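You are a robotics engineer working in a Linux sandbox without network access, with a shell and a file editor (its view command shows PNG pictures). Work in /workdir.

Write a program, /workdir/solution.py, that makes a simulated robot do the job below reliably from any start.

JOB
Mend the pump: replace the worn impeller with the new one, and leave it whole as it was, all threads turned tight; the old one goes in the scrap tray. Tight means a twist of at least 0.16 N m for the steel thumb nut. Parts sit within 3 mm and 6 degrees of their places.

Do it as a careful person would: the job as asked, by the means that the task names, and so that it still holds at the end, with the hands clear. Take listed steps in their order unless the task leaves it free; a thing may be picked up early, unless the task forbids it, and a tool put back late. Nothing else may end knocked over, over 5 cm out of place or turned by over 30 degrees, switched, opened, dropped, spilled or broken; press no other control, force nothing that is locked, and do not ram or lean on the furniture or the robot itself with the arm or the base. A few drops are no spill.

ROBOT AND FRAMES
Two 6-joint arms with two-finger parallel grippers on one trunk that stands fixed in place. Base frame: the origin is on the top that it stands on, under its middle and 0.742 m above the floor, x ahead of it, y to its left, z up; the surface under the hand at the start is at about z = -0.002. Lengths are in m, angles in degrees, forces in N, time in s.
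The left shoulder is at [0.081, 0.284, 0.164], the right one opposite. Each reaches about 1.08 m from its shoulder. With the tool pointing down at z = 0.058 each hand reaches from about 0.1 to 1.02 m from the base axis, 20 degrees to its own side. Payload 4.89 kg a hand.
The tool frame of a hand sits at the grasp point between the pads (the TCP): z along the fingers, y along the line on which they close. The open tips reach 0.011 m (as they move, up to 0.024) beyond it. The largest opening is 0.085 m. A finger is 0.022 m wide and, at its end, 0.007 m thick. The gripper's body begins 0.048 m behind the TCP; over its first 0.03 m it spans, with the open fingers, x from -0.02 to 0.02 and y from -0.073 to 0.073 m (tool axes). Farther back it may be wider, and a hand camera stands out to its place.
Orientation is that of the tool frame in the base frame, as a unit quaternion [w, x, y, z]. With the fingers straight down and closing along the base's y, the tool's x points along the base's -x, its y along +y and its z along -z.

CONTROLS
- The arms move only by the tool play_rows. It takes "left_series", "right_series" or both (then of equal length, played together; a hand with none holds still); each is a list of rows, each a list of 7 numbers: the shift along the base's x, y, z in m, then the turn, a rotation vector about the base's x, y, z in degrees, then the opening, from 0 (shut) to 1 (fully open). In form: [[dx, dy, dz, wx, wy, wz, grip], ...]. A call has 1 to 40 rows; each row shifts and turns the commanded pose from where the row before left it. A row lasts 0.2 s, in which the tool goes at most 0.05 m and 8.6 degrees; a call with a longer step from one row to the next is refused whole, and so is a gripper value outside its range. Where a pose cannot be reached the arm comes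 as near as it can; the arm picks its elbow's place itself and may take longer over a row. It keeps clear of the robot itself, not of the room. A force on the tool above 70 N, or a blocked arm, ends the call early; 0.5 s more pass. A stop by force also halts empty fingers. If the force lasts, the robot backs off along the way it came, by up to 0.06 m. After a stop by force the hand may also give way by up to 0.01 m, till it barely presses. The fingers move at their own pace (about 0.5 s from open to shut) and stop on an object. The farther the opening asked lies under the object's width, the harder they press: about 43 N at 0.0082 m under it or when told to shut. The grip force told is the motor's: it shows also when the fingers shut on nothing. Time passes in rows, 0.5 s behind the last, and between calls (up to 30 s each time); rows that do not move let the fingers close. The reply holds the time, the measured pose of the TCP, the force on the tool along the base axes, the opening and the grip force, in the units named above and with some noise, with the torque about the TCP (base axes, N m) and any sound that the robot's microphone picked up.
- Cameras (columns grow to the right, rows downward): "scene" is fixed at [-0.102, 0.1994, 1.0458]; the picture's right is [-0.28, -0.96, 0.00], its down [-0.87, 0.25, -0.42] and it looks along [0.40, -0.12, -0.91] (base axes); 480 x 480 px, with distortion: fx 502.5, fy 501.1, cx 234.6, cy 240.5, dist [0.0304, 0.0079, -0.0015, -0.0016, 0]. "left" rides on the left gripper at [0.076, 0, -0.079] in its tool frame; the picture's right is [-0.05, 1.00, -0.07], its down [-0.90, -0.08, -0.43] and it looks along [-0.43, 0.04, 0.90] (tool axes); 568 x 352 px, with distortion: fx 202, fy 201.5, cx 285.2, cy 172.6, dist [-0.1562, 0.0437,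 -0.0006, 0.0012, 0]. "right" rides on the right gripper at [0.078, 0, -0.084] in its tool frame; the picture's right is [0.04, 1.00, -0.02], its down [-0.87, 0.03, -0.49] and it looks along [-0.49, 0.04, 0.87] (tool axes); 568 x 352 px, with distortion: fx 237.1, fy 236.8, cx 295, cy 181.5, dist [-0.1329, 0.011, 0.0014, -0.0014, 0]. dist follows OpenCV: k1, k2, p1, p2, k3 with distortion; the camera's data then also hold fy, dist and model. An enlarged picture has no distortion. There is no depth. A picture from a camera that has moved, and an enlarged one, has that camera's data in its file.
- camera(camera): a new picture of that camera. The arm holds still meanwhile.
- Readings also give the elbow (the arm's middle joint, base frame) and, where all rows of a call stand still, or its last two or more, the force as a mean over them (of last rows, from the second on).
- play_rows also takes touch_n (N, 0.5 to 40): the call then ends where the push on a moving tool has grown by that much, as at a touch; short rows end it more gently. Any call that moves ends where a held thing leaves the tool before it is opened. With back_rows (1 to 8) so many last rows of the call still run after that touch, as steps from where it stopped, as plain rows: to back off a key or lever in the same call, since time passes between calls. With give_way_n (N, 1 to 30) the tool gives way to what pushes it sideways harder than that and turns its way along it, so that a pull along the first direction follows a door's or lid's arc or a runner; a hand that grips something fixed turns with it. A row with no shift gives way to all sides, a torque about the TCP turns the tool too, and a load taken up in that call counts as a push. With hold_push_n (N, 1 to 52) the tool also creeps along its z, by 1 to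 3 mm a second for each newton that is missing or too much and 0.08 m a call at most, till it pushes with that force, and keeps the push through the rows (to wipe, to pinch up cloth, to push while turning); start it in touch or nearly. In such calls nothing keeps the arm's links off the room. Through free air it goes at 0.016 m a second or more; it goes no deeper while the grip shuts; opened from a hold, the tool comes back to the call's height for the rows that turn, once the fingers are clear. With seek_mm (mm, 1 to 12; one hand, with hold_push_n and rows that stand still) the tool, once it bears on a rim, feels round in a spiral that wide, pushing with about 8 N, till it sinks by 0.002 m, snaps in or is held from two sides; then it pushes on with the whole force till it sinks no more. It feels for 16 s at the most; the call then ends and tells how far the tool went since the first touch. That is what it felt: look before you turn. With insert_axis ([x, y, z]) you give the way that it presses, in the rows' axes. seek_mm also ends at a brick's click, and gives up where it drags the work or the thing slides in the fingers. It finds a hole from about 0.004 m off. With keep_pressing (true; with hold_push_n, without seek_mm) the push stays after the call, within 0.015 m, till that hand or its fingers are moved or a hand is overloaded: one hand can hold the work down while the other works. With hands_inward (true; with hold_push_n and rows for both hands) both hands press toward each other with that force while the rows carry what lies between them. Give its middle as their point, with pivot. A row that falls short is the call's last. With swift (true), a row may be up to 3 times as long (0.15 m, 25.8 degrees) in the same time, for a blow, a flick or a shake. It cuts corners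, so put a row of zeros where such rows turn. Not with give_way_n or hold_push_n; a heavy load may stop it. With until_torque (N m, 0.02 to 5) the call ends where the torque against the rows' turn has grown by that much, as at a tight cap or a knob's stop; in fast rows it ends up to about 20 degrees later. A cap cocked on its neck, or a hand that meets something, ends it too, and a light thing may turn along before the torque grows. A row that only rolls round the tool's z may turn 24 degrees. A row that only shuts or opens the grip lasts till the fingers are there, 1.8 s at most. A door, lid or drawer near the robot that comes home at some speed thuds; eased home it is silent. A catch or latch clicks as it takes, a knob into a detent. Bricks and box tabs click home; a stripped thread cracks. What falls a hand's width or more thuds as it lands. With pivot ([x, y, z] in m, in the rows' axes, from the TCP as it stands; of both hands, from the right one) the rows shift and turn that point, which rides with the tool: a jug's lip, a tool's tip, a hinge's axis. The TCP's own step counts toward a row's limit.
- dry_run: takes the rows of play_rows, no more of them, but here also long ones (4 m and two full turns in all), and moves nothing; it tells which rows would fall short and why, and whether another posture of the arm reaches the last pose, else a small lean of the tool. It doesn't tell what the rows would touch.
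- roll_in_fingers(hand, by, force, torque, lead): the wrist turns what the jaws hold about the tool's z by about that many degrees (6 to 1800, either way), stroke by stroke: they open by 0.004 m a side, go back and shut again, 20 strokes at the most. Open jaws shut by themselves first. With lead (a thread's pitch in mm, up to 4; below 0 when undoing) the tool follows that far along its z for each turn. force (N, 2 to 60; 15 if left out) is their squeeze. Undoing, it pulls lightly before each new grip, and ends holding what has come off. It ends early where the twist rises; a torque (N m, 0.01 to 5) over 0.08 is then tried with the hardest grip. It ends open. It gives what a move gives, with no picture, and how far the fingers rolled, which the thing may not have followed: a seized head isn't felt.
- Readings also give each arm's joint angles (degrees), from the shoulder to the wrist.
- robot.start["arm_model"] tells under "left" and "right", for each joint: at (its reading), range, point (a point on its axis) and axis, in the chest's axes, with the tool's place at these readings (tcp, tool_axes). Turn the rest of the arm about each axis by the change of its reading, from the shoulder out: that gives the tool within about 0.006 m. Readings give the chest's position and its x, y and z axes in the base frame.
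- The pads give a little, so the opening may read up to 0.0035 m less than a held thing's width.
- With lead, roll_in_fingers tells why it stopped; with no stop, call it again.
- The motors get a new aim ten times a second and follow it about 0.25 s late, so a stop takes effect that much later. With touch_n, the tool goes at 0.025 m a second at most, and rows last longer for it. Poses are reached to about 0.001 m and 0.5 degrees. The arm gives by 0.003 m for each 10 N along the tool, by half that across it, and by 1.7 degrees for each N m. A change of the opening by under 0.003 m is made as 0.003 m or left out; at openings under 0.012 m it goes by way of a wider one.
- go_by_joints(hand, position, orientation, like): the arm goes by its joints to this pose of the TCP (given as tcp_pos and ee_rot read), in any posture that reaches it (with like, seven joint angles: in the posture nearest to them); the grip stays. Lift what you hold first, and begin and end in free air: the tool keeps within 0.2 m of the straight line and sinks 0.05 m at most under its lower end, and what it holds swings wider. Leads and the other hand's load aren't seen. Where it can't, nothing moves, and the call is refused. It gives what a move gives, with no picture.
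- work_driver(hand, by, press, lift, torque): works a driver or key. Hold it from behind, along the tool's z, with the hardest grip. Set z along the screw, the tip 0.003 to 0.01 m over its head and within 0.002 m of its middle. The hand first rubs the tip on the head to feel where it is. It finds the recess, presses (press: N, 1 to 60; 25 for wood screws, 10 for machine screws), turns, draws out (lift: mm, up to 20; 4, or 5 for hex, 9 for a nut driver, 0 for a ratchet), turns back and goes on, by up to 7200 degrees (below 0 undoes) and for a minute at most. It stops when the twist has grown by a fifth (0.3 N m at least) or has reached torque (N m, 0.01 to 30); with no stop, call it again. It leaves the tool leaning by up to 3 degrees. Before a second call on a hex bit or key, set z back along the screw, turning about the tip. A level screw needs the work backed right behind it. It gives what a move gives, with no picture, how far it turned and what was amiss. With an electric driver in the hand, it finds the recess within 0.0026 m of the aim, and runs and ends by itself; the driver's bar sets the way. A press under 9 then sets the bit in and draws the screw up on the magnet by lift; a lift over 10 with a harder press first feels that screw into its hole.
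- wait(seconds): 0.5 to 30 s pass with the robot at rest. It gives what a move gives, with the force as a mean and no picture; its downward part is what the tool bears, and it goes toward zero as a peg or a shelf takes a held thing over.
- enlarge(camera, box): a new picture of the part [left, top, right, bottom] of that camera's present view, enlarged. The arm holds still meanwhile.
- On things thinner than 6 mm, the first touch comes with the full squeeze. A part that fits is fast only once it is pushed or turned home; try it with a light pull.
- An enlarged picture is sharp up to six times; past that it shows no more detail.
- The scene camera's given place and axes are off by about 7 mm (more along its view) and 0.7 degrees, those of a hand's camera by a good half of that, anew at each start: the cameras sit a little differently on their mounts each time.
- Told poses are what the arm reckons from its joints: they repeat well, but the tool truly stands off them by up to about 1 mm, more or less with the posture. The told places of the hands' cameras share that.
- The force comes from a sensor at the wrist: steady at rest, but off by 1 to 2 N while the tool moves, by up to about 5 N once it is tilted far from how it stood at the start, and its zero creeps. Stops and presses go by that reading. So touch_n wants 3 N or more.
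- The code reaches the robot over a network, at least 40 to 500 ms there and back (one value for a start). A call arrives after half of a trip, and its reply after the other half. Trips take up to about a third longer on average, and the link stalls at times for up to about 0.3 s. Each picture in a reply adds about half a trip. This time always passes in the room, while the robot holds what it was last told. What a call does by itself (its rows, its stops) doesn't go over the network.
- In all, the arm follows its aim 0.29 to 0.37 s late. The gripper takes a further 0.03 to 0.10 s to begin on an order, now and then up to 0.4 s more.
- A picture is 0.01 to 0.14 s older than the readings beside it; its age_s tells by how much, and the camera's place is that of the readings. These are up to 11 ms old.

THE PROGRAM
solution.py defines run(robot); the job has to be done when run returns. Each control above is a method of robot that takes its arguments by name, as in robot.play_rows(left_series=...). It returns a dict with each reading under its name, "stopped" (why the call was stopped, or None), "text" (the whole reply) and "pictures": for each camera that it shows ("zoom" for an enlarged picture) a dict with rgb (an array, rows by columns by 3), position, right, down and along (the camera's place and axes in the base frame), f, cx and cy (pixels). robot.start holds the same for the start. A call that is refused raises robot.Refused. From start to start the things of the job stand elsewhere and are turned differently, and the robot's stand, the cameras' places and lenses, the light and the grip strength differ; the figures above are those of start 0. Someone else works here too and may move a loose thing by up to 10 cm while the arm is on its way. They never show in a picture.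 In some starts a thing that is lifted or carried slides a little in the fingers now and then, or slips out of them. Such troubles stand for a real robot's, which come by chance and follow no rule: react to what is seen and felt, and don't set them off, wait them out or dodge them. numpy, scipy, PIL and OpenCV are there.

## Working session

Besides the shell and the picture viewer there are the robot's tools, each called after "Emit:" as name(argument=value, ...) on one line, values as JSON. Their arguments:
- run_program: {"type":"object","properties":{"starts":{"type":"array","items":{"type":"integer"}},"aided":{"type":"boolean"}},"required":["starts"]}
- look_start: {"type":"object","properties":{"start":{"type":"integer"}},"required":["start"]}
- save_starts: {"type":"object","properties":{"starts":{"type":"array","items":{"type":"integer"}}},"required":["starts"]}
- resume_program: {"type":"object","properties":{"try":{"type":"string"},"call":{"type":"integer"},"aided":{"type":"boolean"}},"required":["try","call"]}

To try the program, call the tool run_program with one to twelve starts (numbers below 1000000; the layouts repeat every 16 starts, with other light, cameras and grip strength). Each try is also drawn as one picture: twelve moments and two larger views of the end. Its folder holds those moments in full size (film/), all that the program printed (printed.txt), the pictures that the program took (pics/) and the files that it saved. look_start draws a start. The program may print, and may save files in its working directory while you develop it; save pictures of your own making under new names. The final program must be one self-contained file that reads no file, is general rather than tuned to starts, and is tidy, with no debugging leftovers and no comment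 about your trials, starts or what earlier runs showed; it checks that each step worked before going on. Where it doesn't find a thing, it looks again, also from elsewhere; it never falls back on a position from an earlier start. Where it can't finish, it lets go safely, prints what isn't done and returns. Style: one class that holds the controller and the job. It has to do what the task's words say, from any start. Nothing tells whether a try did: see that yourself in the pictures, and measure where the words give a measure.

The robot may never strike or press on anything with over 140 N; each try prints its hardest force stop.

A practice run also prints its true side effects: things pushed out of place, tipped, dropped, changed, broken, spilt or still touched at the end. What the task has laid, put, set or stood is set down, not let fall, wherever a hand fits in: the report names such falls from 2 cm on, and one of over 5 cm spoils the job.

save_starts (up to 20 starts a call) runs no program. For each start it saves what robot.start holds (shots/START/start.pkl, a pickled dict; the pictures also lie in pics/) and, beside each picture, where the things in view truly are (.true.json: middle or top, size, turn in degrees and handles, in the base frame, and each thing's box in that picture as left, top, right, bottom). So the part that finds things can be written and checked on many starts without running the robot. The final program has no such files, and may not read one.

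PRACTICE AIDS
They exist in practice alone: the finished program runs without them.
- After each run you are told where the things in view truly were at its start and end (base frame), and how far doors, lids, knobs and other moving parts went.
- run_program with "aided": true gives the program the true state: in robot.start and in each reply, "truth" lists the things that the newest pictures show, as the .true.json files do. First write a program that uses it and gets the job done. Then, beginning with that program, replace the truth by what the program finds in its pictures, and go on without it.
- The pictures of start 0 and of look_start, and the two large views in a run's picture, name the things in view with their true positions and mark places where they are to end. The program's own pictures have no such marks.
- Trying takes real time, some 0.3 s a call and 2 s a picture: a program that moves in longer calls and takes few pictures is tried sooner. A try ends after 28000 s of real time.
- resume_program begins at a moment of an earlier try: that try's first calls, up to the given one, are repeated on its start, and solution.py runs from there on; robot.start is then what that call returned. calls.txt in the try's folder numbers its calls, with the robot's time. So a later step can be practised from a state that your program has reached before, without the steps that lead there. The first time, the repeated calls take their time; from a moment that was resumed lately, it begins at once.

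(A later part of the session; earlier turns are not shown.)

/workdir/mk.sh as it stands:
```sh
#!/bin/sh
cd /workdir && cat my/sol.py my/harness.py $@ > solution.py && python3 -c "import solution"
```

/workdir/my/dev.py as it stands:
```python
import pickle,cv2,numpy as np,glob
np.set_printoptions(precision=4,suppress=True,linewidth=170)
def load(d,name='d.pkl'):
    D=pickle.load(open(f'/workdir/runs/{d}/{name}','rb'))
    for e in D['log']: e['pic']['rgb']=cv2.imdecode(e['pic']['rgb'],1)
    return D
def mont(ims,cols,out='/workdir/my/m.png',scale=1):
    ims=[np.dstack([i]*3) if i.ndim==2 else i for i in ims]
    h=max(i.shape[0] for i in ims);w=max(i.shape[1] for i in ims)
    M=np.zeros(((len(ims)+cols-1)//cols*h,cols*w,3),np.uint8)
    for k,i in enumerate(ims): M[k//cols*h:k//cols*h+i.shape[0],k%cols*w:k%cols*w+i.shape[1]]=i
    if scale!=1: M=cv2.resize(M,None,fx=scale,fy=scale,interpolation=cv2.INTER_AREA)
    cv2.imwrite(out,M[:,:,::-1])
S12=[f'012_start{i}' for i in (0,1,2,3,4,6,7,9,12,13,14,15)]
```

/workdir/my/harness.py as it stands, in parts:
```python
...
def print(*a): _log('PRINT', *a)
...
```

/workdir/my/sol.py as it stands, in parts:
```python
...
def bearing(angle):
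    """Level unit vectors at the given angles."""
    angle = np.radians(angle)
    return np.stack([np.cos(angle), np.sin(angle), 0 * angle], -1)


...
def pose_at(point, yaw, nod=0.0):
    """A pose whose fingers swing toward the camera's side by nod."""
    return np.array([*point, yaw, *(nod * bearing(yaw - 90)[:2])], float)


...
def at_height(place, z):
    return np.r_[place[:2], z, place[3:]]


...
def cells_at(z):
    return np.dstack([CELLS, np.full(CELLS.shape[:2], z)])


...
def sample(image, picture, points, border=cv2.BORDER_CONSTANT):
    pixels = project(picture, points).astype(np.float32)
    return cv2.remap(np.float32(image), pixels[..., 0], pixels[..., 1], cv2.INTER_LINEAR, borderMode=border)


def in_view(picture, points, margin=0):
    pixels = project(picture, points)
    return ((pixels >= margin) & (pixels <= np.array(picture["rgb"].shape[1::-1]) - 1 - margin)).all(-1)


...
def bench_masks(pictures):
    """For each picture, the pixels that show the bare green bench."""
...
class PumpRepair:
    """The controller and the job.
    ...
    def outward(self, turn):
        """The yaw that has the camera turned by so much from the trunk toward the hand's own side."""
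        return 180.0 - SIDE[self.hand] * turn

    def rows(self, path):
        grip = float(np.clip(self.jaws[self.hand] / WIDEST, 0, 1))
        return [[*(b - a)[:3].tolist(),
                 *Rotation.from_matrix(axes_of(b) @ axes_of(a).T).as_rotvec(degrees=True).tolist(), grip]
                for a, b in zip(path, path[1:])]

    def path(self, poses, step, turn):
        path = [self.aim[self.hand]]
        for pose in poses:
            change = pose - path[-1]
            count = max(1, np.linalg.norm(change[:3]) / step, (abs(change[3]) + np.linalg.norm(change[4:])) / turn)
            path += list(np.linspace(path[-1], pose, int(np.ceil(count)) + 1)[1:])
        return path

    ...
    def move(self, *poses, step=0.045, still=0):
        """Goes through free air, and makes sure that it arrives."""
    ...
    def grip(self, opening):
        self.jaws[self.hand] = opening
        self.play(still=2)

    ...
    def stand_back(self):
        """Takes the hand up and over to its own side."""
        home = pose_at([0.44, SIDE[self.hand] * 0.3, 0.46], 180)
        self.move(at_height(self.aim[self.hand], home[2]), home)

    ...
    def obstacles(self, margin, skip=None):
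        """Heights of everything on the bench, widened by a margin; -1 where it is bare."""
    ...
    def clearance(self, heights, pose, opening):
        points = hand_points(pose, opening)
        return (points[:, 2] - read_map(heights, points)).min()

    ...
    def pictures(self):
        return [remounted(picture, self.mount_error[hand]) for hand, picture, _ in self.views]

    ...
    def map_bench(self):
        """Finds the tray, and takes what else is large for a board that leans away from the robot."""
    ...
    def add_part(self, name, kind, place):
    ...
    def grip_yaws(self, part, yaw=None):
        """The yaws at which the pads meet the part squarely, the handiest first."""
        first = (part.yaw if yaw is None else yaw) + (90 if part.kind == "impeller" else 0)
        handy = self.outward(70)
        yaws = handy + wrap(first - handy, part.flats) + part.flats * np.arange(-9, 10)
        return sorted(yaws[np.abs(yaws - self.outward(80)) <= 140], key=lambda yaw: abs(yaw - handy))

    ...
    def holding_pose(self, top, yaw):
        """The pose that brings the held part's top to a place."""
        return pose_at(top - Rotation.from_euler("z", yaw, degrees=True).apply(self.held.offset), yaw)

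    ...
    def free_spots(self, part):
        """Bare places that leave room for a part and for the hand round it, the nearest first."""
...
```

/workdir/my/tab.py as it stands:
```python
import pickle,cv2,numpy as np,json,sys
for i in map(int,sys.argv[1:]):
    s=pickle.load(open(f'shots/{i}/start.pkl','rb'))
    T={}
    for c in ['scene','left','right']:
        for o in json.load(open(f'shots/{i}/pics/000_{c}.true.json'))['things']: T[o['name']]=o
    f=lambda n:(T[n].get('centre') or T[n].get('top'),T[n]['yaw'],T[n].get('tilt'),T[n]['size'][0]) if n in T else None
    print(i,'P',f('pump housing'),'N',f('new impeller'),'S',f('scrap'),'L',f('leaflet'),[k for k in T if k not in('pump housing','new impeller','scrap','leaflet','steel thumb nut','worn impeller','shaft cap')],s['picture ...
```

```bash
cd /workdir && grep -n "put_aside" -A12 runs/013_start1/log.txt | head -40 | cut -c1-200; tail -5 runs/013_start1/calls.txt | cut -c1-300; head -120 runs/013_start1/log.txt | cut -c1-170
```

```text
128:  96  233.7  > put_aside 
129-  97  233.7   > set_down [  0.297    0.252    0.0229 116.2824   0.       0.    ]
130-  98  240.0      . play 25  [  0.296    0.2527   0.0586 116.4022] F [0.2, 0.6, 0.7] Tz 0.0 o 0.0227 g 32.4 
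131-  99  242.7      . play 10 {'touch_n': 5} [  0.2964   0.2528   0.0303 116.4022] F [0.0, 0.7, -0.2] Tz 0.02 o 0.0227 g 32.6 
132- 100  245.4      . play 13 {'touch_n': 4} [  0.2962   0.2528   0.0218 116.4022] F [0.7, 0.8, 1.3] Tz 0.0 o 0.0227 g 32.8 ['stopped in row 11: touch']
133- 100  245.4   < set_down True
134- 100  245.4   > let_go bench
135- 101  246.8      . play 2  [  0.2961   0.2528   0.0218 116.4022] F [0.5, 1.3, 1.1] Tz 0.01 o 0.0324 g 0.1 
136- 102  248.2      . play 3  [  0.2963   0.2527   0.048  116.4022] F [0.3, 1.1, 0.0] Tz -0.01 o 0.0324 g 0.1 
137- 102  248.2  > unscrew <thumb nut pump [0.1578 0.0912 0.121 ] y-3.7>
138- 102  248.2   > reach_round <thumb nut pump [0.1578 0.0912 0.121 ] y-3.7>, [  0.1578   0.0912   0.1338 -25.      -0.      -0.    ], 0.0050
139- 103  253.4      . play 22  [  0.1579   0.0906   0.1528 -25.07  ] F [0.0, 0.8, 0.7] Tz 0.0 o 0.0324 g 0.0 
140- 104  255.4      . play 6 {'touch_n': 6} [  0.1577   0.0909   0.1348 -24.9581] F [0.2, 0.0, 0.7] Tz 0.0 o 0.0324 g 0.0 
--
172: 129  408.6  > put_aside 
173: 129  408.6  !! put_aside RuntimeError('there is no room to set the thumb nut down')
174- 129  408.6 !! mend RuntimeError('there is no room to set the thumb nut down')
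175- 129  408.6 Traceback (most recent call last):
176-  File "solution.py", line 1150, in run
177-    try: globals().get('_experiment', PumpRepair.mend)(job)
178-         ~~~~~~~~~~~~~~~~~~~~~~~~~~~~~~~~~~~~~~~~~~~~~^^^^^
179-  File "solution.py", line 1134, in w
180-    try: r = f(*a, **k)
181-             ~^^^^^^^^^
182-  File "solution.py", line 1073, in mend
183:    self.put_aside()
184-    ~~~~~~~~~~~~~~^^
185-  File "solution.py", line 1134, in w
186-    try: r = f(*a, **k)
187-             ~^^^^^^^^^
188:  File "solution.py", line 929, in put_aside
189-    raise RuntimeError(f"there is no room to set the {part.name} down")
190-RuntimeError: there is no room to set the thumb nut down
191-
192- 129  408.6 cpu 5.474272389 wall 376.4194974899292
125 352.8 s play_rows
126 405.4 s roll_in_fingers
127 407.6 s play_rows
128 408.6 s play_rows
129 408.6 s enlarge
   0    0.0 > mend 
   0    0.0  > change_hand 
   0    0.0   > stand_back 
   1    2.8      . play 10  [  0.4397   0.299    0.4602 179.8854] F [0.5, 0.4, 0.3] Tz -0.01 o 0.0853 g 0.0 
   1    2.8  > measure_pump 
   1    2.8   > find_pump 
   1    2.8    > survey 0.0000
   2    6.9       . play 17  [  0.3443  -0.2867   0.3684 270.1656] F [-0.2, -1.1, -0.3] Tz 0.02 o 0.0853 g 0.1 
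   3    6.9       TRUE new impeller (0.348, 0.12, 0.004) 42.0 0 rel [   3.7  406.7 -364.4]
   3    6.9       TRUE pump housing (0.189, 0.136, 0.1) -93.0 0 rel [-155.3  422.7 -268.4]
   3    6.9       TRUE shaft cap (0.188, 0.136, 0.092) -93.0 0 rel [-156.3  422.7 -276.4]
   3    6.9       TRUE steel thumb nut (0.242, 0.132, 0.114) -93.0 0 rel [-102.3  418.7 -254.4]
   3    6.9       TRUE steel thumb nut (0.164, 0.184, 0.114) -93.0 0 rel [-180.3  470.7 -254.4]
   3    6.9       TRUE steel thumb nut (0.159, 0.091, 0.114) -93.0 0 rel [-185.3  377.7 -254.4]
   3    6.9       TRUE worn impeller (0.188, 0.136, 0.077) -93.0 0 rel [-156.3  422.7 -291.4]
   4    9.1       . play 6  [  0.3045  -0.2028   0.3811 270.0813] F [0.1, -1.3, 0.4] Tz 0.01 o 0.0853 g 0.2 
   6   11.4       . play 7  [  0.175   -0.1028   0.3803 270.0813] F [0.0, -1.4, 0.5] Tz 0.01 o 0.0853 g 0.0 
   7   11.4       TRUE scrap tray (0.055, -0.148, 0.012) -54.0 0 rel [-120.   -45.2 -368.3]
   8   13.7       . play 7  [  0.325   -0.0209   0.3901 270.0811] F [-0.4, -0.9, -0.1] Tz 0.01 o 0.0853 g 0.2 
  10   16.2       . play 8  [  0.1743   0.0788   0.3896 270.0811] F [-0.3, -0.5, 0.4] Tz 0.01 o 0.0853 g 0.1 
  12   18.6       . play 7  [  0.3245   0.1345   0.3945 270.1621] F [-0.3, -0.5, 0.2] Tz 0.0 o 0.0853 g 0.0 
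  14   20.7       . play 6  [  0.2043   0.1726   0.4185 270.0817] F [0.6, -0.1, -0.4] Tz 0.0 o 0.0853 g 0.1 
  15   20.7     > map_bench 
  15   20.7      < find_tray (0.8034, [ 0.057 -0.15   0.025], 125)
  17   23.3      . play 6  [  0.1938   0.1634   0.3562 270.    ] F [-0.5, -0.6, 1.0] Tz 0.03 o 0.0853 g 0.1 
  18   23.3    < find_nuts (0.6612, [[0.1648 0.1832 0.1275] [0.1599 0.0909 0.1275] [0.2423 0.1329 0.1275]])
  18   23.3   < find_pump [[0.1648 0.1832 0.1275] [0.1599 0.0909 0.1275] [0.2423 0.1329 0.1275]]
  18   23.3   > choose_hand [[0.1648 0.1832 0.1275] [0.1599 0.0909 0.1275] [0.2423 0.1329 0.1275]]
  19   23.3      . dry right hand would fall short: row 3, 4, 5, 6, 7, 8 (row 3: the arm would meet the other arm; short by 0.015 m and 0.0 degrees; no c
  19   23.3    > change_hand 
  19   23.3     > stand_back 
  20   28.1        . play 16  [  0.4391  -0.3003   0.4605 180.2292] F [-0.6, 0.0, 0.2] Tz 0.01 o 0.0853 g 0.2 
  21   29.5     . play 2  [  0.4401   0.2992   0.4599 179.8854] F [0.4, 0.1, 0.6] Tz 0.0 o 0.0605 g 0.1 
  21   29.5   > calibrate [[0.1648 0.1832 0.1275] [0.1599 0.0909 0.1275] [0.2423 0.1329 0.1275]]
  23   33.6      . play 16  [ 0.189   0.0954  0.3298 90.    ] F [0.9, 0.9, 0.3] Tz 0.04 o 0.0605 g 0.0 
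  24   33.6    < find_face <face s0.67 f0.64 z0.9432 [0.1611 0.1857 0.1275]>
  25   33.6    < find_face <face s0.64 f0.64 z0.9553 [0.1552 0.0969 0.1275]>
  26   33.6    < find_face <face s0.56 f0.36 z0.9618 [0.235  0.1361 0.1275]>
  27   33.6    < fit_mount ([ 0.0002  0.0002  0.     -0.0002  0.0003 -0.    ], [[0.1615 0.1854 0.128 ] [0.1554 0.0965 0.1269] [0.2423 0.1329 0.1275]], 0.0000)
  29   39.0      . play 19  [  0.1859   0.1387   0.3099 -20.0359] F [0.2, 0.5, 0.0] Tz 0.0 o 0.0605 g 0.1 
  30   39.0    < find_face <face s0.85 f0.70 z0.9361 [0.1711 0.1831 0.128 ]>
  31   39.0    < find_face <face s0.88 f0.69 z0.9404 [0.1647 0.0946 0.1269]>
  32   39.0    < find_face <face s0.69 f0.52 z0.9249 [0.2449 0.1337 0.1275]>
  32   39.0    < fit_mount ([ 0.004   0.0032  0.0017 -0.0053  0.0026 -0.0003], [[0.1662 0.1799 0.132 ] [0.1603 0.0926 0.1318] [0.2388 0.1315 0.1277]], 0.0000)
  34   41.8      . play 6  [  0.1874   0.1847   0.2003 -15.1741] F [1.0, 0.1, 0.8] Tz 0.0 o 0.0605 g 0.0 
  35   41.8    < find_face <face s0.91 f0.94 z0.9495 [0.1704 0.182  0.132 ]>
  36   41.8    < find_face <face s0.73 f0.76 z0.9539 [0.1648 0.098  0.1318]>
  37   41.8    < find_face <face s0.69 f0.59 z0.9712 [0.2397 0.1347 0.1277]>
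  37   41.8    < fit_mount ([ 0.004   0.0012 -0.0004 -0.0049 -0.0007 -0.001 ], [[0.1637 0.184  0.1178] [0.1575 0.0916 0.1176] [0.2407 0.1325 0.117 ]], 0.0000)
  39   46.0      . play 13  [ 0.2372  0.1358  0.1999 60.0015] F [0.1, 0.2, -0.1] Tz 0.0 o 0.0605 g 0.0 
  40   46.0    < find_face <face s0.89 f0.89 z0.9881 [0.1635 0.1838 0.1178]>
  41   46.0    < find_face <face s0.73 f0.72 z0.9950 [0.1571 0.0912 0.1176]>
  42   46.0    < find_face <face s0.68 f0.74 z0.9920 [0.2402 0.132  0.117 ]>
  42   46.0    < fit_mount ([ 0.0047  0.0029 -0.0035 -0.0026 -0.0011 -0.0042], [[0.1639 0.1835 0.1214] [0.1581 0.0912 0.1213] [0.2409 0.1322 0.1211]], 0.0000)
  44   49.1      . play 8  [ 0.1875  0.1752  0.1997 90.0813] F [1.5, -0.4, -0.1] Tz -0.05 o 0.0605 g 0.0 
  45   49.1    < find_face <face s0.69 f0.70 z0.9889 [0.1637 0.1837 0.1214]>
  46   49.1    < find_face <face s0.60 f0.63 z0.9874 [0.1579 0.0915 0.1213]>
  47   49.1    < find_face <face s0.50 f0.75 z0.9872 [0.2407 0.1326 0.1211]>
  47   49.1    < fit_mount ([ 0.0049  0.0025 -0.0028 -0.0034 -0.0021 -0.0031], [[0.1638 0.1835 0.1205] [0.1579 0.0912 0.1205] [0.2408 0.1321 0.1201]], 0.0001)
  49   52.6      . play 10  [  0.2177   0.1151   0.2095 109.9199] F [0.5, -0.5, 0.5] Tz 0.03 o 0.0605 g 0.0 
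  50   52.6    < find_face <face s0.75 f0.76 z0.9894 [0.1636 0.1838 0.1205]>
  51   52.6    < find_face <face s0.31 f0.39 z0.9818 [0.1576 0.0913 0.1205]>
  52   52.6    < find_face <face s0.57 f0.60 z0.9825 [0.2406 0.1325 0.1201]>
  52   52.6    < fit_mount ([ 0.0049  0.0028 -0.0033 -0.0032 -0.0023 -0.0028], [[0.1637 0.1835 0.121 ] [0.1578 0.0912 0.121 ] [0.2407 0.1321 0.1206]], 0.0001)
  54   56.2      . play 11  [  0.2176   0.1754   0.1994 150.2036] F [0.3, -0.1, 0.3] Tz 0.0 o 0.0605 g 0.1 
  55   56.2    < find_face <face s0.63 f0.81 z0.9878 [0.1638 0.1836 0.121 ]>
  56   56.2    < find_face <face s0.53 f0.68 z0.9864 [0.1579 0.0913 0.121 ]>
  57   56.2    < find_face <face s0.56 f0.71 z0.9844 [0.2409 0.1322 0.1206]>
  57   56.2    < fit_mount ([ 0.0049  0.0027 -0.0033 -0.0034 -0.0021 -0.0026], [[0.1637 0.1836 0.121 ] [0.1578 0.0912 0.121 ] [0.2408 0.1321 0.1207]], 0.0000)
  57   56.2   < calibrate ([[0.1637 0.1836 0.121 ] [0.1578 0.0912 0.121 ] [0.2408 0.1321 0.1207]], <pic>)
  57   56.2   > map_bench 
  57   56.2    < find_tray (0.7816, [ 0.057  -0.15    0.0218], 125)
  57   56.2   > sight <housing pump [0.1874 0.1357 0.1362] y0.0>
  59   61.9      . play 19  [ 0.1831  0.1316  0.226  30.1285] F [0.6, 0.1, 0.7] Tz -0.01 o 0.0605 g 0.1 
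  60   61.9    < find_face <face s0.97 f0.87 z0.9884 [0.1873 0.1357 0.1362]>
  62   66.0      . play 15  [  0.192    0.131    0.2259 120.2544] F [-0.6, -0.3, -0.3] Tz -0.01 o 0.0605 g 0.0 
  63   66.0    < find_face <face s0.97 f0.87 z0.9900 [0.1872 0.1356 0.1362]>
  63   66.0    < find_ears (0.3631, -5.7500)
  63   66.0    < find_ears (0.2841, -4.7500)
  63   66.0   < sight True <housing pump [0.1873 0.1356 0.1361] y-5.8>
  63   66.0  < measure_pump <housing pump [0.1873 0.1356 0.1361] y-3.7>
  63   66.0  > find <new impeller unseen [0.1874 0.1357 0.0846] y-3.7>
  63   66.0   > sight <new impeller lost [0.348  0.117  0.0122] y-3.7>, 0.0160
  65   70.5      . play 16  [ 0.344   0.1133  0.169  30.0178] F [0.0, 0.7, 1.1] Tz 0.0 o 0.0605 g 0.1 
  66   70.5    < find_face <face s0.72 f0.74 z1.0048 [0.3478 0.1195 0.0122]>
  66   70.5    < find_vanes (0.6240, 41.5000)
  68   74.6      . play 15  [  0.3523   0.1125   0.1691 119.8994] F [0.1, 0.1, 0.0] Tz 0.0 o 0.0605 g 0.0 
  69   74.6    < find_face <face s0.70 f0.78 z1.0053 [0.3474 0.1193 0.0122]>
  69   74.6    < find_vanes (0.6448, 42.0000)
  69   74.6    < find_vanes (0.6771, 42.0000)
  69   74.6    < find_vanes (0.5247, 43.0000)
  69   74.6   < sight True <new impeller lost [0.3475 0.1192 0.0114] y42.0>
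  69   74.6  < find  <new impeller bench [0.3475 0.1192 0.0114] y42.0>
  69   74.6  > unscrew <thumb nut pump [0.1637 0.1836 0.121 ] y-3.7>
  69   74.6   > reach_round <thumb nut pump [0.1637 0.1836 0.121 ] y-3.7>, [  0.1637   0.1836   0.1338 -25.      -0.      -0.    ], 0.0050
  70   79.9      . play 20  [  0.163    0.1843   0.1518 -24.9581] F [0.8, -0.5, 1.2] Tz 0.01 o 0.0324 g 0.1 
  71   81.8      . play 6 {'touch_n': 6} [  0.1635   0.1838   0.1344 -24.9581] F [0.6, 0.6, 0.5] Tz 0.01 o 0.0324 g 0.1 
  72   82.8      . play 1  [  0.1632   0.1837   0.1333 -24.9581] F [0.5, 0.9, 0.2] Tz 0.01 o 0.0324 g 0.0 
  73   83.7      . play 1  [  0.1643   0.1842   0.1331 -24.9581] F [-0.5, 0.8, 0.0] Tz 0.01 o 0.0324 g 0.0 
  74   84.7      . play 1  [  0.1637   0.183    0.1331 -24.9581] F [0.4, 0.5, 0.3] Tz 0.01 o 0.0324 g 0.0 
  75   85.7      . play 1  [  0.1632   0.1842   0.1329 -24.9581] F [-0.4, 0.2, 0.6] Tz 0.01 o 0.0324 g 0.1 
  76   86.6      . play 1  [  0.1637   0.1832   0.1331 -24.9581] F [0.2, 0.5, 0.2] Tz 0.0 o 0.0324 g 0.0 
  77   87.6      . play 1  [  0.1637   0.1832   0.133  -24.9581] F [0.3, 0.5, 0.2] Tz 0.0 o 0.0324 g 0.1 
  78   88.6      . play 1  [  0.1645   0.1834   0.133  -24.9581] F [0.5, -0.1, 0.2] Tz 0.0 o 0.0324 g 0.0 
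  79   89.5      . play 1  [  0.1629   0.1842   0.1327 -24.9581] F [0.7, 0.2, -0.5] Tz 0.0 o 0.0324 g 0.0 
  80   90.5      . play 1  [  0.1635   0.1832   0.1327 -24.9581] F [0.8, 0.7, -0.2] Tz 0.0 o 0.0324 g 0.0 
  81   91.9      . play 3  [  0.1635   0.1832   0.1327 -24.9581] F [0.7, 0.8, -0.4] Tz 0.01 o 0.0324 g 0.1 
  81   91.9   < reach_round  <thumb nut pump [0.1637 0.1836 0.121 ] y-3.7>
  82  160.8     . roll 0 {'by': -1800, 'force': 30, 'torque': 0.8, 'lead': -0.8} [  0.164    0.1832   0.135  284.9537] F [0.7, 0.8, 0.3] Tz -0.01 o 0.0335 g 0.2 ['fingers
  83  169.1     . play 38  [  0.164    0.1832   0.1348 -25.07  ] F [0.4, 0.8, -0.3] Tz 0.01 o 0.034 g 0.2 
  84  170.1     . play 1  [  0.164    0.1832   0.1348 -24.9581] F [0.2, 0.9, -0.1] Tz 0.0 o 0.034 g 0.0 
  85  171.1     . play 1  [  0.1636   0.1844   0.1346 -24.9581] F [0.6, 0.3, -0.7] Tz 0.0 o 0.034 g 0.0 
  86  172.1     . play 1  [  0.1635   0.1833   0.1348 -24.9581] F [0.2, -0.2, 0.0] Tz 0.0 o 0.0335 g 0.0 
  87  173.0     . play 1  [  0.1635   0.1833   0.1348 -24.9581] F [0.4, 0.1, -0.3] Tz 0.0 o 0.0335 g 0.1 
  88  174.0     . play 1  [  0.1635   0.1833   0.1348 -24.9581] F [0.6, 0.1, 0.1] Tz 0.0 o 0.0335 g 0.0 
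  89  174.9     . play 1  [  0.1634   0.184    0.1349 -24.9581] F [0.4, -0.1, 0.4] Tz -0.01 o 0.0335 g 0.1 
  90  175.9     . play 1  [  0.1647   0.1836   0.1346 -24.9581] F [0.6, -0.1, 0.3] Tz -0.01 o 0.0335 g 0.1 
  91  176.9     . play 1  [  0.1636   0.1841   0.1357 -25.4307] F [0.3, 0.4, 0.2] Tz 0.0 o 0.0335 g 0.1 
  92  178.2     . play 3  [  0.1636   0.184    0.1355 -25.4307] F [0.2, 0.5, 0.1] Tz 0.0 o 0.0335 g 0.0 
  93  230.6     . roll 0 {'by': -1800, 'force': 30, 'torque': 0.8, 'lead': -0.8} [  0.164    0.1835   0.1426 284.3807] F [0.3, 0.8, -0.1] Tz 0.0 o 0.0227 g 33.3 ['fingers
```

```bash
cd /workdir/my && cat > offline.py <<'E'
import sys; sys.path.insert(0,'/workdir/my')
from dev import *
import sol; from sol import *
def job_from(run, hand='right', upto=None):
    D=load(run); L=D['log']
    j=PumpRepair.__new__(PumpRepair)
    sv=[e for e in L if 'survey' in e['tag']][:7]
    pics=[e['pic'] for e in sv]
    j.views=[(e['hand'],*v) for e,v in zip(sv,zip(pics,bench_masks(pics)))]
    j.mount_error={'left':np.zeros(6),'right':np.zeros(6)}; j.mount_error[L[-1]['hand']]=L[-1]['err']
    j.hand=L[-1]['hand']; j.scale=L[-1]['scale']; j.parts=[]; j.held=None
    j.base={'left':np.array([0.06,0.42,0]),'right':np.array([0.06,-0.42,0])}
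    T={}
    for e in L[:8]:
        for o in e['truth'] or []: T.setdefault(o['name'],o)
    c=np.array(T['shaft cap']['centre']); j.axis=c; j.bench=T['new impeller']['centre'][2]-0.008*j.scale
    j.studs=c+0.055*j.scale*bearing(T['shaft cap']['yaw']+90+np.array([0,120,240.]))
    j.map_bench(); return j,L
E
cat > t6.py <<'E'
from offline import *
ims=[]
for r in ('013_start1','013_start2'):
    j,L=job_from(r)
    ims.append(np.dstack([j.bare*255,(j.obstacles(0)==-1)*255,j.bare*0]).astype(np.uint8)[::-1,::-1])
    c=cells_at(j.bench); ps=j.pictures()
    n=sum(in_view(p,c) for p in ps); s=sum(sample(p['rgb'],p,c) for p in ps)/np.maximum(n,1)[...,None]
    ims.append(np.uint8(np.clip(s,0,255))[::-1,::-1])
mont(ims,2)
E
python3 t6.py
```

```text
(no output)
```

View /workdir/my/m.png

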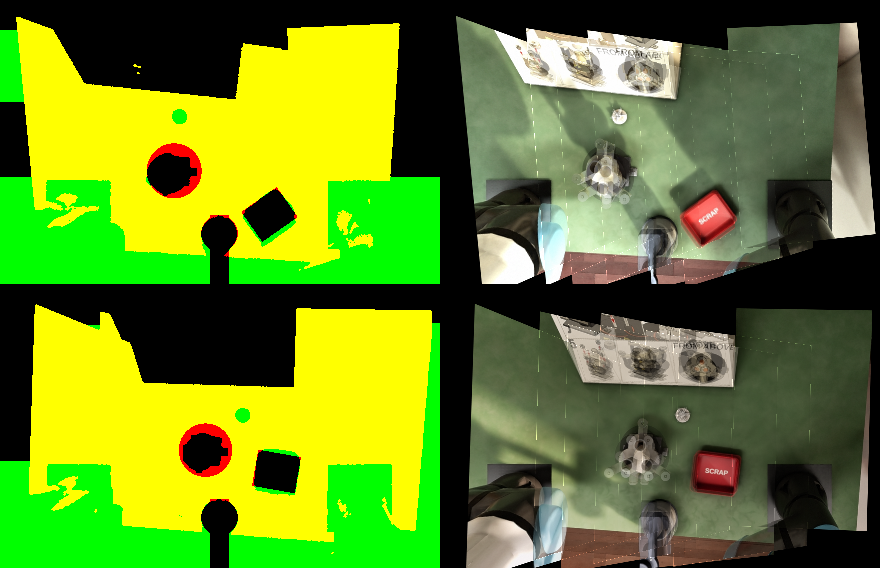

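```bash
cd /workdir/my && cat > t6.py <<'E'
from offline import *
for r in ('013_start1','013_start2'):
    j,L=job_from(r); j.pump_yaw=0
    nut=j.add_part('n','nut','hand'); nut.offset=np.array([0,0,-0.0128]); j.held=nut
    h=j.obstacles(0.012)
    for s in j.free_spots(nut):
        pose=j.holding_pose(s,j.grip_yaws(nut)[0])
        print(r,s,pose[3],j.clearance(h,pose,0.034))
E
python3 t6.py; grep -n "set_down" ../runs/013_start2/log.txt; python3 tab.py 0 1 2 3 4 5 6 7 8 9 10 11 12 13 14 15
```

```text
013_start1 [0.27   0.246  0.0096] 100.0 0.0012844299439284113
013_start1 [0.294  0.222  0.0096] 100.0 -0.021715570056071595
013_start1 [0.312  0.192  0.0096] 100.0 -0.021715570056071595
013_start1 [0.288  0.27   0.0096] 100.0 0.9994678852323386
013_start1 [0.312  0.246  0.0096] 100.0 0.5674678852323386
013_start1 [0.126  0.015  0.0096] 100.0 -0.11553211119138272
013_start1 [0.261  0.237  0.0096] 100.0 -0.021715570056071595
013_start1 [0.285  0.213  0.0096] 100.0 -0.030715570056071596
013_start1 [0.303  0.183  0.0096] 100.0 -0.052640287065139124
013_start1 [0.279  0.261  0.0096] 100.0 0.5674678852323386
013_start1 [0.12   0.033  0.0096] 100.0 -0.11553211119138272
013_start1 [0.303  0.237  0.0096] 100.0 0.5444678852323386
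013_start1 [0.255  0.228  0.0096] 100.0 -0.030715570056071596
013_start1 [0.279  0.204  0.0096] 100.0 -0.030715570056071596
013_start1 [0.294  0.177  0.0096] 100.0 -0.07564028706513913
013_start1 [0.303  0.147  0.0096] 100.0 -0.08464028706513912
013_start1 [0.273  0.252  0.0096] 100.0 0.5444678852323386
013_start1 [0.12   0.045  0.0096] 100.0 -0.11553211119138272
013_start2 [ 0.255  -0.123   0.0125] 240.0 0.008843084182108503
013_start2 [0.33   0.003  0.0125] 240.0 -0.04936331351522101
013_start2 [0.336  0.033  0.0125] 240.0 -0.04936331351522101
013_start2 [0.333  0.069  0.0125] 240.0 -0.009363313515221017
013_start2 [ 0.258  -0.153   0.0125] 240.0 0.008843084182108503
013_start2 [0.324  0.099  0.0125] 240.0 -0.029363313515221007
013_start2 [ 0.144  -0.066   0.0125] 240.0 0.008843084182108503
013_start2 [ 0.12   -0.048   0.0125] 240.0 -0.11269927420142783
013_start2 [ 0.225  -0.078   0.0125] 240.0 0.0029618234443317543
013_start2 [ 0.249  -0.096   0.0125] 240.0 0.060843084182108514
013_start2 [ 0.315  -0.006   0.0125] 240.0 -0.07236331351522102
013_start2 [ 0.243  -0.126   0.0125] 240.0 -0.009156915817891496
013_start2 [ 0.174  -0.066   0.0125] 240.0 -0.009363313515221017
013_start2 [ 0.144  -0.054   0.0125] 240.0 -0.009363313515221017
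013_start2 [ 0.204  -0.072   0.0125] 240.0 0.022961823444331758
013_start2 [ 0.12   -0.033   0.0125] 240.0 -0.11269927420142783
013_start2 [ 0.234  -0.066   0.0125] 240.0 -0.04936331351522101
013_start2 [ 0.12   -0.072   0.0125] 240.0 -0.08969927420142783
128: 101  251.7   > set_down [  0.255   -0.123    0.0258 255.55    -0.       0.    ]
132: 104  263.1   < set_down TrueTraceback (most recent call last):
  File "/workdir/my/tab.py", line 3, in <module>
    s=pickle.load(open(f'shots/{i}/start.pkl','rb'))
                  ~~~~^^^^^^^^^^^^^^^^^^^^^^^^^^^^^
FileNotFoundError: [Errno 2] No such file or directory: 'shots/0/start.pkl'
```

```bash
cd /workdir && python3 my/tab.py 0 1 2 3 4 5 6 7 8 9 10 11 12 13 14 15 16 17 18 19 20; cat > my/t6.py <<'E'
from offline import *
ims=[]
for r in S12:
    D=load(r); print(r,len(D['log']),D['log'][0].keys()); break
E
python3 my/t6.py; cat start0/pics/000_scene.json | head -30; ls shots/0/ shots/0/pics
```

```text
0 P ([0.188, 0.055, 0.1], -93.0, 0, 0.12) N ([0.278, 0.082, 0.005], -20.0, 0, 0.043) S ([0.105, -0.167, 0.002], -174.0, None, 0.116) L ([0.48, 0.113, 0.122], -86.0, 0, 0.393) [] 202.0 237.1 502.5
1 P ([0.189, 0.136, 0.1], -93.0, 0, 0.121) N ([0.348, 0.12, 0.004], 42.0, 0, 0.044) S ([0.055, -0.148, 0.001], -54.0, None, 0.116) L ([0.525, 0.164, 0.139], -96.0, 0, 0.452) [] 198.9 168.6 569.9
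2 P ([0.202, 0.042, 0.1], -94.0, 0, 0.118) N ([0.306, -0.07, 0.007], 92.0, 0, 0.043) S ([0.138, -0.171, 0.004], -97.0, None, 0.116) L ([0.498, -0.001, 0.141], -92.0, 0, 0.449) [] 287.0 199.7 462.9
3 P ([0.176, 0.151, 0.099], -87.0, 0, 0.124) N ([0.022, 0.128, 0.001], -16.0, 0, 0.045) S ([0.169, -0.069, -0.003], 19.0, None, 0.116) L ([0.496, 0.168, 0.132], -91.0, 0, 0.44) [] 187.8 198.3 416.4
4 P ([0.174, -0.08, 0.112], -94.0, 0, 0.136) N ([0.219, -0.209, 0.004], -141.0, 0, 0.049) S ([0.012, -0.21, 0.0], -94.0, None, 0.116) L ([0.433, -0.144, 0.121], -92.0, 0, 0.398) [] 169.0 188.2 491.6
5 P ([0.176, 0.015, 0.101], -97.0, 0, 0.126) N ([0.268, 0.122, 0.002], -141.0, 0, 0.046) S ([0.181, -0.163, -0.002], -67.0, None, 0.116) L ([0.454, -0.1, 0.119], -97.0, 0, 0.398) [] 186.6 185.4 436.6
6 P ([0.201, 0.099, 0.097], -95.0, 0, 0.118) N ([0.129, 0.04, 0.004], -167.0, 0, 0.043) S ([0.105, -0.118, 0.0], -1.0, None, 0.116) L ([0.53, 0.129, 0.137], -105.0, 0, 0.445) [] 184.3 201.4 493.6
7 P ([0.158, -0.114, 0.109], -88.0, 0, 0.132) N ([0.243, -0.177, 0.004], -14.0, 0, 0.048) S ([0.281, -0.406, 0.0], 23.0, None, 0.116) L ([0.412, -0.034, 0.121], -76.0, 0, 0.395) ['scrap tray'] 192.0 163.7 635.0
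8 P ([0.186, 0.051, 0.108], -90.0, 0, 0.127) N ([0.308, 0.072, 0.008], -43.0, 0, 0.046) S ([0.141, -0.153, 0.004], 177.0, None, 0.116) L ([0.502, 0.03, 0.129], -101.0, 0, 0.409) [] 194.5 203.9 514.7
9 P ([0.182, 0.03, 0.105], -87.0, 0, 0.132) N None S ([0.228, -0.176, -0.004], -125.0, None, 0.116) L ([0.473, -0.03, 0.132], -86.0, 0, 0.442) [] 192.2 201.8 394.4
10 P ([0.188, 0.122, 0.093], -89.0, 0, 0.119) N ([0.247, -0.066, -0.001], -55.0, 0, 0.043) S ([0.084, -0.166, -0.005], -110.0, None, 0.116) L ([0.502, 0.235, 0.125], -98.0, 0, 0.423) [] 220.8 178.9 501.9
11 P ([0.166, 0.029, 0.1], -85.0, 0, 0.124) N ([0.281, -0.077, 0.003], 47.0, 0, 0.045) S ([0.031, -0.231, -0.001], -97.0, None, 0.116) L ([0.486, -0.018, 0.13], -96.0, 0, 0.429) [] 266.0 197.1 437.4
12 P ([0.19, 0.078, 0.099], -90.0, 0, 0.123) N ([0.326, -0.085, 0.002], 108.0, 0, 0.044) S ([0.131, -0.143, -0.002], -78.0, None, 0.116) L ([0.512, 0.037, 0.133], -88.0, 0, 0.439) [] 195.1 295.7 433.3
13 P ([0.161, 0.084, 0.098], -95.0, 0, 0.123) N ([0.224, -0.044, 0.001], 139.0, 0, 0.045) S ([0.149, -0.159, -0.003], -38.0, None, 0.116) L ([0.409, -0.047, 0.136], -103.0, 0, 0.453) ['scrap tray'] 208.8 261.7 514.8
14 P ([0.21, 0.136, 0.097], -96.0, 0, 0.124) N ([0.312, 0.061, -0.001], -102.0, 0, 0.045) S ([0.304, -0.176, -0.005], -88.0, None, 0.116) L ([0.483, 0.173, 0.118], -96.0, 0, 0.403) ['scrap tray'] 198.9 185.7 619.0
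15 P ([0.196, 0.061, 0.1], -89.0, 0, 0.121) N ([0.129, 0.187, 0.005], -61.0, 0, 0.044) S ([0.269, -0.113, 0.001], -23.0, None, 0.116) L ([0.502, 0.182, 0.131], -83.0, 0, 0.424) [] 194.5 193.9 667.4
16 P ([0.188, 0.055, 0.1], -93.0, 0, 0.12) N ([0.278, 0.082, 0.005], -20.0, 0, 0.043) S ([0.105, -0.167, 0.002], -174.0, None, 0.116) L ([0.48, 0.113, 0.122], -86.0, 0, 0.393) [] 206.3 189.2 223.8
17 P ([0.189, 0.136, 0.1], -93.0, 0, 0.121) N ([0.348, 0.12, 0.004], 42.0, 0, 0.044) S ([0.055, -0.148, 0.001], -54.0, None, 0.116) L ([0.525, 0.164, 0.139], -96.0, 0, 0.452) [] 187.2 192.9 523.2
18 P ([0.202, 0.042, 0.1], -94.0, 0, 0.118) N ([0.306, -0.07, 0.007], 92.0, 0, 0.043) S ([0.138, -0.171, 0.004], -97.0, None, 0.116) L ([0.498, -0.001, 0.141], -92.0, 0, 0.449) [] 176.6 210.1 647.7
19 P ([0.176, 0.151, 0.099], -87.0, 0, 0.124) N ([0.022, 0.128, 0.001], -16.0, 0, 0.045) S ([0.169, -0.069, -0.003], 19.0, None, 0.116) L ([0.496, 0.168, 0.132], -91.0, 0, 0.44) [] 215.0 213.9 647.7
20 P ([0.174, -0.08, 0.112], -94.0, 0, 0.136) N ([0.219, -0.209, 0.004], -141.0, 0, 0.049) S ([0.012, -0.21, 0.0], -94.0, None, 0.116) L ([0.433, -0.144, 0.121], -92.0, 0, 0.398) [] 176.5 197.1 504.0
012_start0 35 dict_keys(['tag', 'pic', 'tcp', 'quat', 'aim', 'q', 'ql'])
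{"position": [-0.102, 0.1994, 1.0458], "right": [-0.2776, -0.9607, 0.0], "down": [-0.8731, 0.2523, -0.4171], "along": [0.4007, -0.1158, -0.9088], "f": 502.5, "cx": 234.6, "cy": 240.5, "fy": 501.1, "dist": [0.0304, 0.0079, -0.0015, -0.0016, 0], "model": "radial", "age_s": 0.107}shots/0/:
pics
start.pkl

shots/0/pics:
000_left.json
000_left.png
000_left.true.json
000_right.json
000_right.png
000_right.true.json
000_scene.json
000_scene.png
000_scene.true.json
```

View /workdir/runs/013_start2/film.png

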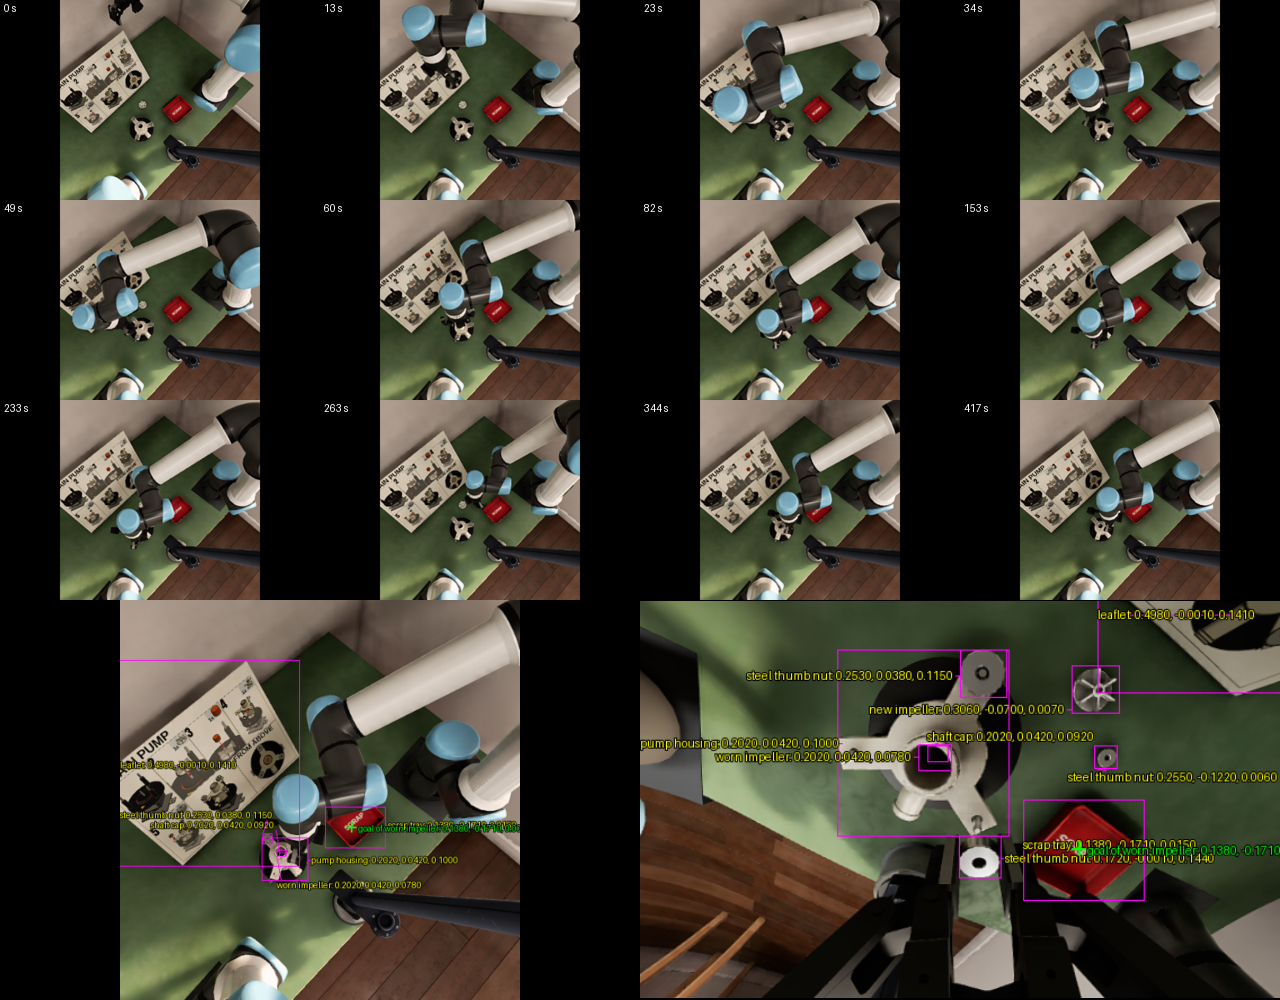

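```bash
cd /workdir && cat > my/x_scan.py <<'E'
def _experiment(j):
    import re
    R=j.robot._r
    j.hand='left'; j.stand_back(); j.hand='right'; j.stand_back(); j.grip(0.05)
    j.move(pose_at([0.3,-0.1,0.25],240))
    out={}
    part=int(abs(R.start['right_tcp_pos'][0])*1e4)
    for x in np.arange(-0.02,0.31,0.04):
        for y in np.arange(-0.38,0.35,0.04):
            if np.hypot(x-0.06,abs(y)-0.42)<0.15 or (x>0.15 and -0.12<y<0.08): continue
            for turn in range(-45,271,45):
                p=pose_at([x,y,0.03],j.outward(turn))
                try: t=R.dry_run(right_series=j.rows(j.path([at_height(p,0.17),p],0.15,45)))['text']
                except R.Refused as e: t='REFUSED '+str(e)
                out[round(x,2),round(y,2),turn]=t.split('\n')[0]
    _pk.dump(out,open('scan.pkl','wb'))
E
./mk.sh my/x_scan.py
```

```text
(no output)
```

Emit:
run_program(starts=[4], aided=true)

```text
start 4: the program ran to its end; ended at 83 s after 988 calls; force stops 0; side effects: none; picture: runs/014_start4/film.png
truly, at the start (base frame, m): new impeller middle [0.219, -0.209, 0.004], turned -141.0 degrees; pump housing middle [0.174, -0.08, 0.112], turned -94.0 degrees; steel thumb nut middle [0.233, -0.084, 0.13], turned -92.0 degrees; steel thumb nut middle [0.147, -0.025, 0.129], turned -179.0 degrees; steel thumb nut middle [0.14, -0.129, 0.128], turned -94.0 degrees; scrap top [0.012, -0.21, 0.0], turned -94.0 degrees; leaflet middle [0.433, -0.144, 0.121], turned -92.0 degrees
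truly, at the end (base frame, m): new impeller middle [0.219, -0.209, 0.004], turned -141.0 degrees; pump housing middle [0.174, -0.08, 0.112], turned -94.0 degrees; steel thumb nut middle [0.233, -0.084, 0.13], turned -92.0 degrees; steel thumb nut middle [0.147, -0.025, 0.129], turned -179.0 degrees; steel thumb nut middle [0.14, -0.129, 0.128], turned -94.0 degrees; scrap top [0.012, -0.21, 0.0], turned -94.0 degrees; leaflet middle [0.433, -0.144, 0.121], turned -92.0 degrees; scrap tray middle [0.012, -0.21, 0.011], turned -94.0 degrees
```

```bash
cd /workdir && cat > my/t7.py <<'E'
import pickle,re,collections,sys
o=pickle.load(open(sys.argv[1],'rb'))
C={}
def code(t):
    if 'short' not in t: return '#' if not t.startswith('REF') else 'R'
    w=re.sub(r'[\d.]+','',t.split('(row')[1].split(';')[0])
    return C.setdefault(w,'.abcdefg'[len(C)])
xs=sorted({k[0] for k in o},reverse=True); ys=sorted({k[1] for k in o},reverse=True); ts=sorted({k[2] for k in o})
print(ts); print('      '+' '.join('%-8.2f'%y for y in ys))
for x in xs: print('%5.2f '%x+' '.join(''.join(code(o[x,y,t]) if (x,y,t) in o else ' ' for t in ts) for y in ys))
print(C)
E
python3 my/t7.py runs/014_start4/scan.pkl
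```

```text
[-45, 0, 45, 90, 135, 180, 225, 270]
      0.34     0.30     0.26     0.22     0.18     0.14     0.10     0.06     0.02     -0.02    -0.06    -0.10    -0.14    -0.18    -0.22    -0.26    -0.30    -0.34    -0.38   
 0.30 #######. #######. #######. #######. #######. #######. #######.                                              ######.. ######.. ######.. ######.. #####... #####... aaaaa...
 0.26 #######. #######. #######. #######. #######. #######. #######.                                              ######.. ######.. ######.. ######.. aaaaa... aaaaa... aaaaa...
 0.22 #bb####. #b#####. bb#####. bb#####. #######. #######. #######.                                              ######.. ######.. ######.. aaaaaa.. aaaaa... aaaaa... aaaaa...
 0.18          bbbbbbb. bbbbbbb. bbbbbbb. b######. #######. #######.                                              ######.. ######.. aaaaaa.. aaaaaa.. aaaaa...                  
 0.14                   bbbbbbbb bbbbbbb. bbbbbbb. b######. #######. #######. #######. #######. #######. #######. ######.. ######.. aaaaaa.. aaaaaa..                           
 0.10                   bbbbbbbb bbbbbbbb bbbbbbb. bbb##bb. #######. #######. #a#####. #a#####. #######. #######. #######. aaaaaa.. aaaaaa.. aaaaaa..                           
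 0.06                   bbbbbbbb bbbbbbbb bbbbbbbb bb###b#. #######. a#a#a##. aaaaaaa. aaaaaaa. a#a###a. #######. #######. aaaaaaa. aaaaaaa. aaaaaa..                           
 0.02                   bbbbbbbb bbbbbbbb bbbbbbbb bbaabbb. aaaaaaa. aaaaaaa. aaaaaaa. aaaaaaa. aaaaaaa. #######. #######. aaaaaaa. aaaaaaa. aaaaaaa.                           
-0.02                   bbbbbbbb bbbbbbbb bbbbbbbb aaaaaaaa aaaaaaa. aaaaaaaa aaaaaaaa aaaaaaaa aaaaaaa. #######. #######. #######. aaaaaaa. aaaaaaa.                           
{' : joint  at its end ( is at the shoulder)': '.', " : the arm would meet the robot's body": 'a', ' : the arm would meet the other arm': 'b'}
```

```bash
cd /workdir && grep -n "roll 0" -B1 runs/013_start2/log.txt | cut -c1-260; grep -rh "roll" runs/0{04,05,06,07,08,09,10,11}_*/printed.txt 2>/dev/null | cut -c1-220 | head -20
```

```text
104-  82   88.2   < reach_round  <thumb nut pump [0.1796 0.0889 0.1205] y-4.5>
105:  83  153.4     . roll 0 {'by': -1800, 'force': 30, 'torque': 0.8, 'lead': -0.8} [  0.1798   0.0888   0.1362 397.8121] F [0.2, -0.4, 0.0] Tz 0.01 o 0.032 g 0.1 ['fingers rolled: -890.0', 'strokes: 6']
--
115-  93  167.9     . play 3  [  0.1803   0.089    0.1364 228.1577] F [-0.2, -0.2, -0.1] Tz -0.01 o 0.032 g 0.1 
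116:  94  233.5     . roll 0 {'by': -1800, 'force': 30, 'torque': 0.8, 'lead': -0.8} [  0.1794   0.089    0.1383 397.5582] F [0.0, -0.5, 0.0] Tz 0.0 o 0.0327 g 0.1 ['fingers rolled: -890.0', 'strokes: 6']
--
118-  96  239.8     . play 3  [  0.1795   0.0889   0.138  228.3091] F [-0.1, -0.2, -0.3] Tz 0.0 o 0.0327 g 0.1 
119:  97  248.5     . roll 0 {'by': -1800, 'force': 30, 'torque': 0.8, 'lead': -0.8} [  0.1797   0.0887   0.1432 388.0169] F [-0.1, -0.2, -0.4] Tz 0.0 o 0.0221 g 44.8 ['fingers rolled: -160.0', 'strokes: 2', 'stopped: it has come off its thread and is still he
--
150- 118  280.7   < reach_round  <thumb nut pump [ 0.1727 -0.0006  0.1211] y-4.5>
151: 119  344.4     . roll 0 {'by': -1800, 'force': 30, 'torque': 0.8, 'lead': -0.8} [  0.1727  -0.0003   0.1357 387.9056] F [0.2, -0.3, -0.3] Tz 0.01 o 0.0333 g 0.0 ['fingers rolled: -880.0', 'strokes: 6']
--
153- 121  350.6     . play 3  [  0.1727  -0.0006   0.1355 228.1577] F [-0.2, -0.7, 0.1] Tz 0.0 o 0.0333 g 0.0 
154: 122  413.8     . roll 0 {'by': -1800, 'force': 30, 'torque': 0.8, 'lead': -0.8} [  0.173   -0.0007   0.1421 387.7668] F [0.1, -0.2, -0.9] Tz 0.0 o 0.0221 g 45.4 ['fingers rolled: -880.0', 'strokes: 6', 'stopped: it has come off its thread and is still hel
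roll t 66.7 p [0.2395, 0.0527, 0.1342] phi 240.3 F [0.1, 0.6, 0.1] T [-0.09, 0.02, 0.01] o 0.0328 g 0.0 None ['fingers rolled: -360.0', 'strokes: 4']
roll t 103.7 p [0.2397, 0.053, 0.1347] phi 239.3 F [-0.3, 0.5, 0.2] T [-0.07, -0.03, 0.0] o 0.0337 g 0.0 None ['fingers rolled: -360.0', 'strokes: 4']
roll t 141.0 p [0.2396, 0.0529, 0.1357] phi 239.1 F [0.2, 0.4, -0.1] T [-0.07, 0.06, 0.02] o 0.0332 g 0.0 None ['fingers rolled: -360.0', 'strokes: 4']
roll t 163.6 p [0.2399, 0.0528, 0.1412] phi 29.0 F [-0.3, 0.3, -0.1] T [-0.04, -0.03, -0.02] o 0.0213 g 42.8 it has come off its thread and is still held ['fingers rolled: -330.0', 'strokes: 3', 'stopped: it has come off
roll t 249.8 p [0.1628, 0.1023, 0.1352] phi 39.5 F [0.1, 0.0, 0.0] T [0.03, 0.03, 0.0] o 0.034 g 0.1 None ['fingers rolled: -880.0', 'strokes: 6']
roll t 336.5 p [0.1586, 0.0105, 0.1361] phi 30.3 F [-0.3, 0.5, 0.1] T [-0.05, -0.03, 0.01] o 0.0337 g 0.2 None ['fingers rolled: -870.0', 'strokes: 6']
roll t 249.8 p [0.1628, 0.1023, 0.1352] phi 39.5 F [0.1, 0.0, 0.0] T [0.03, 0.03, 0.0] o 0.034 g 0.1 ['fingers rolled: -880.0', 'strokes: 6']
roll t 324.5 p [0.1631, 0.1022, 0.1377] phi 39.3 F [-0.2, 0.5, 0.2] T [-0.07, -0.01, 0.02] o 0.0337 g 0.0 ['fingers rolled: -900.0', 'strokes: 6']
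roll t 341.7 p [0.1627, 0.1015, 0.1429] phi 39.2 F [-0.4, 0.3, 0.0] T [-0.03, -0.02, 0.0] o 0.0216 g 42.8 ['fingers rolled: -180.0', 'strokes: 2', 'stopped: it has come off its thread and is still held']
roll t 429.6 p [0.1581, 0.0106, 0.1349] phi 30.4 F [-0.1, 0.4, 0.3] T [-0.05, -0.01, 0.02] o 0.0337 g 0.0 ['fingers rolled: -870.0', 'strokes: 6']
roll t 488.0 p [0.1587, 0.0112, 0.1408] phi 30.4 F [-0.6, 0.3, -0.3] T [-0.03, -0.06, 0.0] o 0.0216 g 43.2 ['fingers rolled: -720.0', 'strokes: 5', 'stopped: it has come off its thread and is still held']
roll t 832.4 p [0.24, 0.053, 0.1315] phi 86.4 F [-0.5, 0.5, -0.1] Tz 0.02 o 0.0325 g 0.0 ['fingers rolled: 1050.0', 'strokes: 7']
roll t 900.9 p [0.2399, 0.0529, 0.1312] phi 246.7 F [0.4, 0.8, 0.4] Tz 0.02 o 0.0328 g 0.1 ['fingers rolled: 794.0', 'strokes: 7', 'stopped: the twist at the wrist rose to the torque asked for']
```

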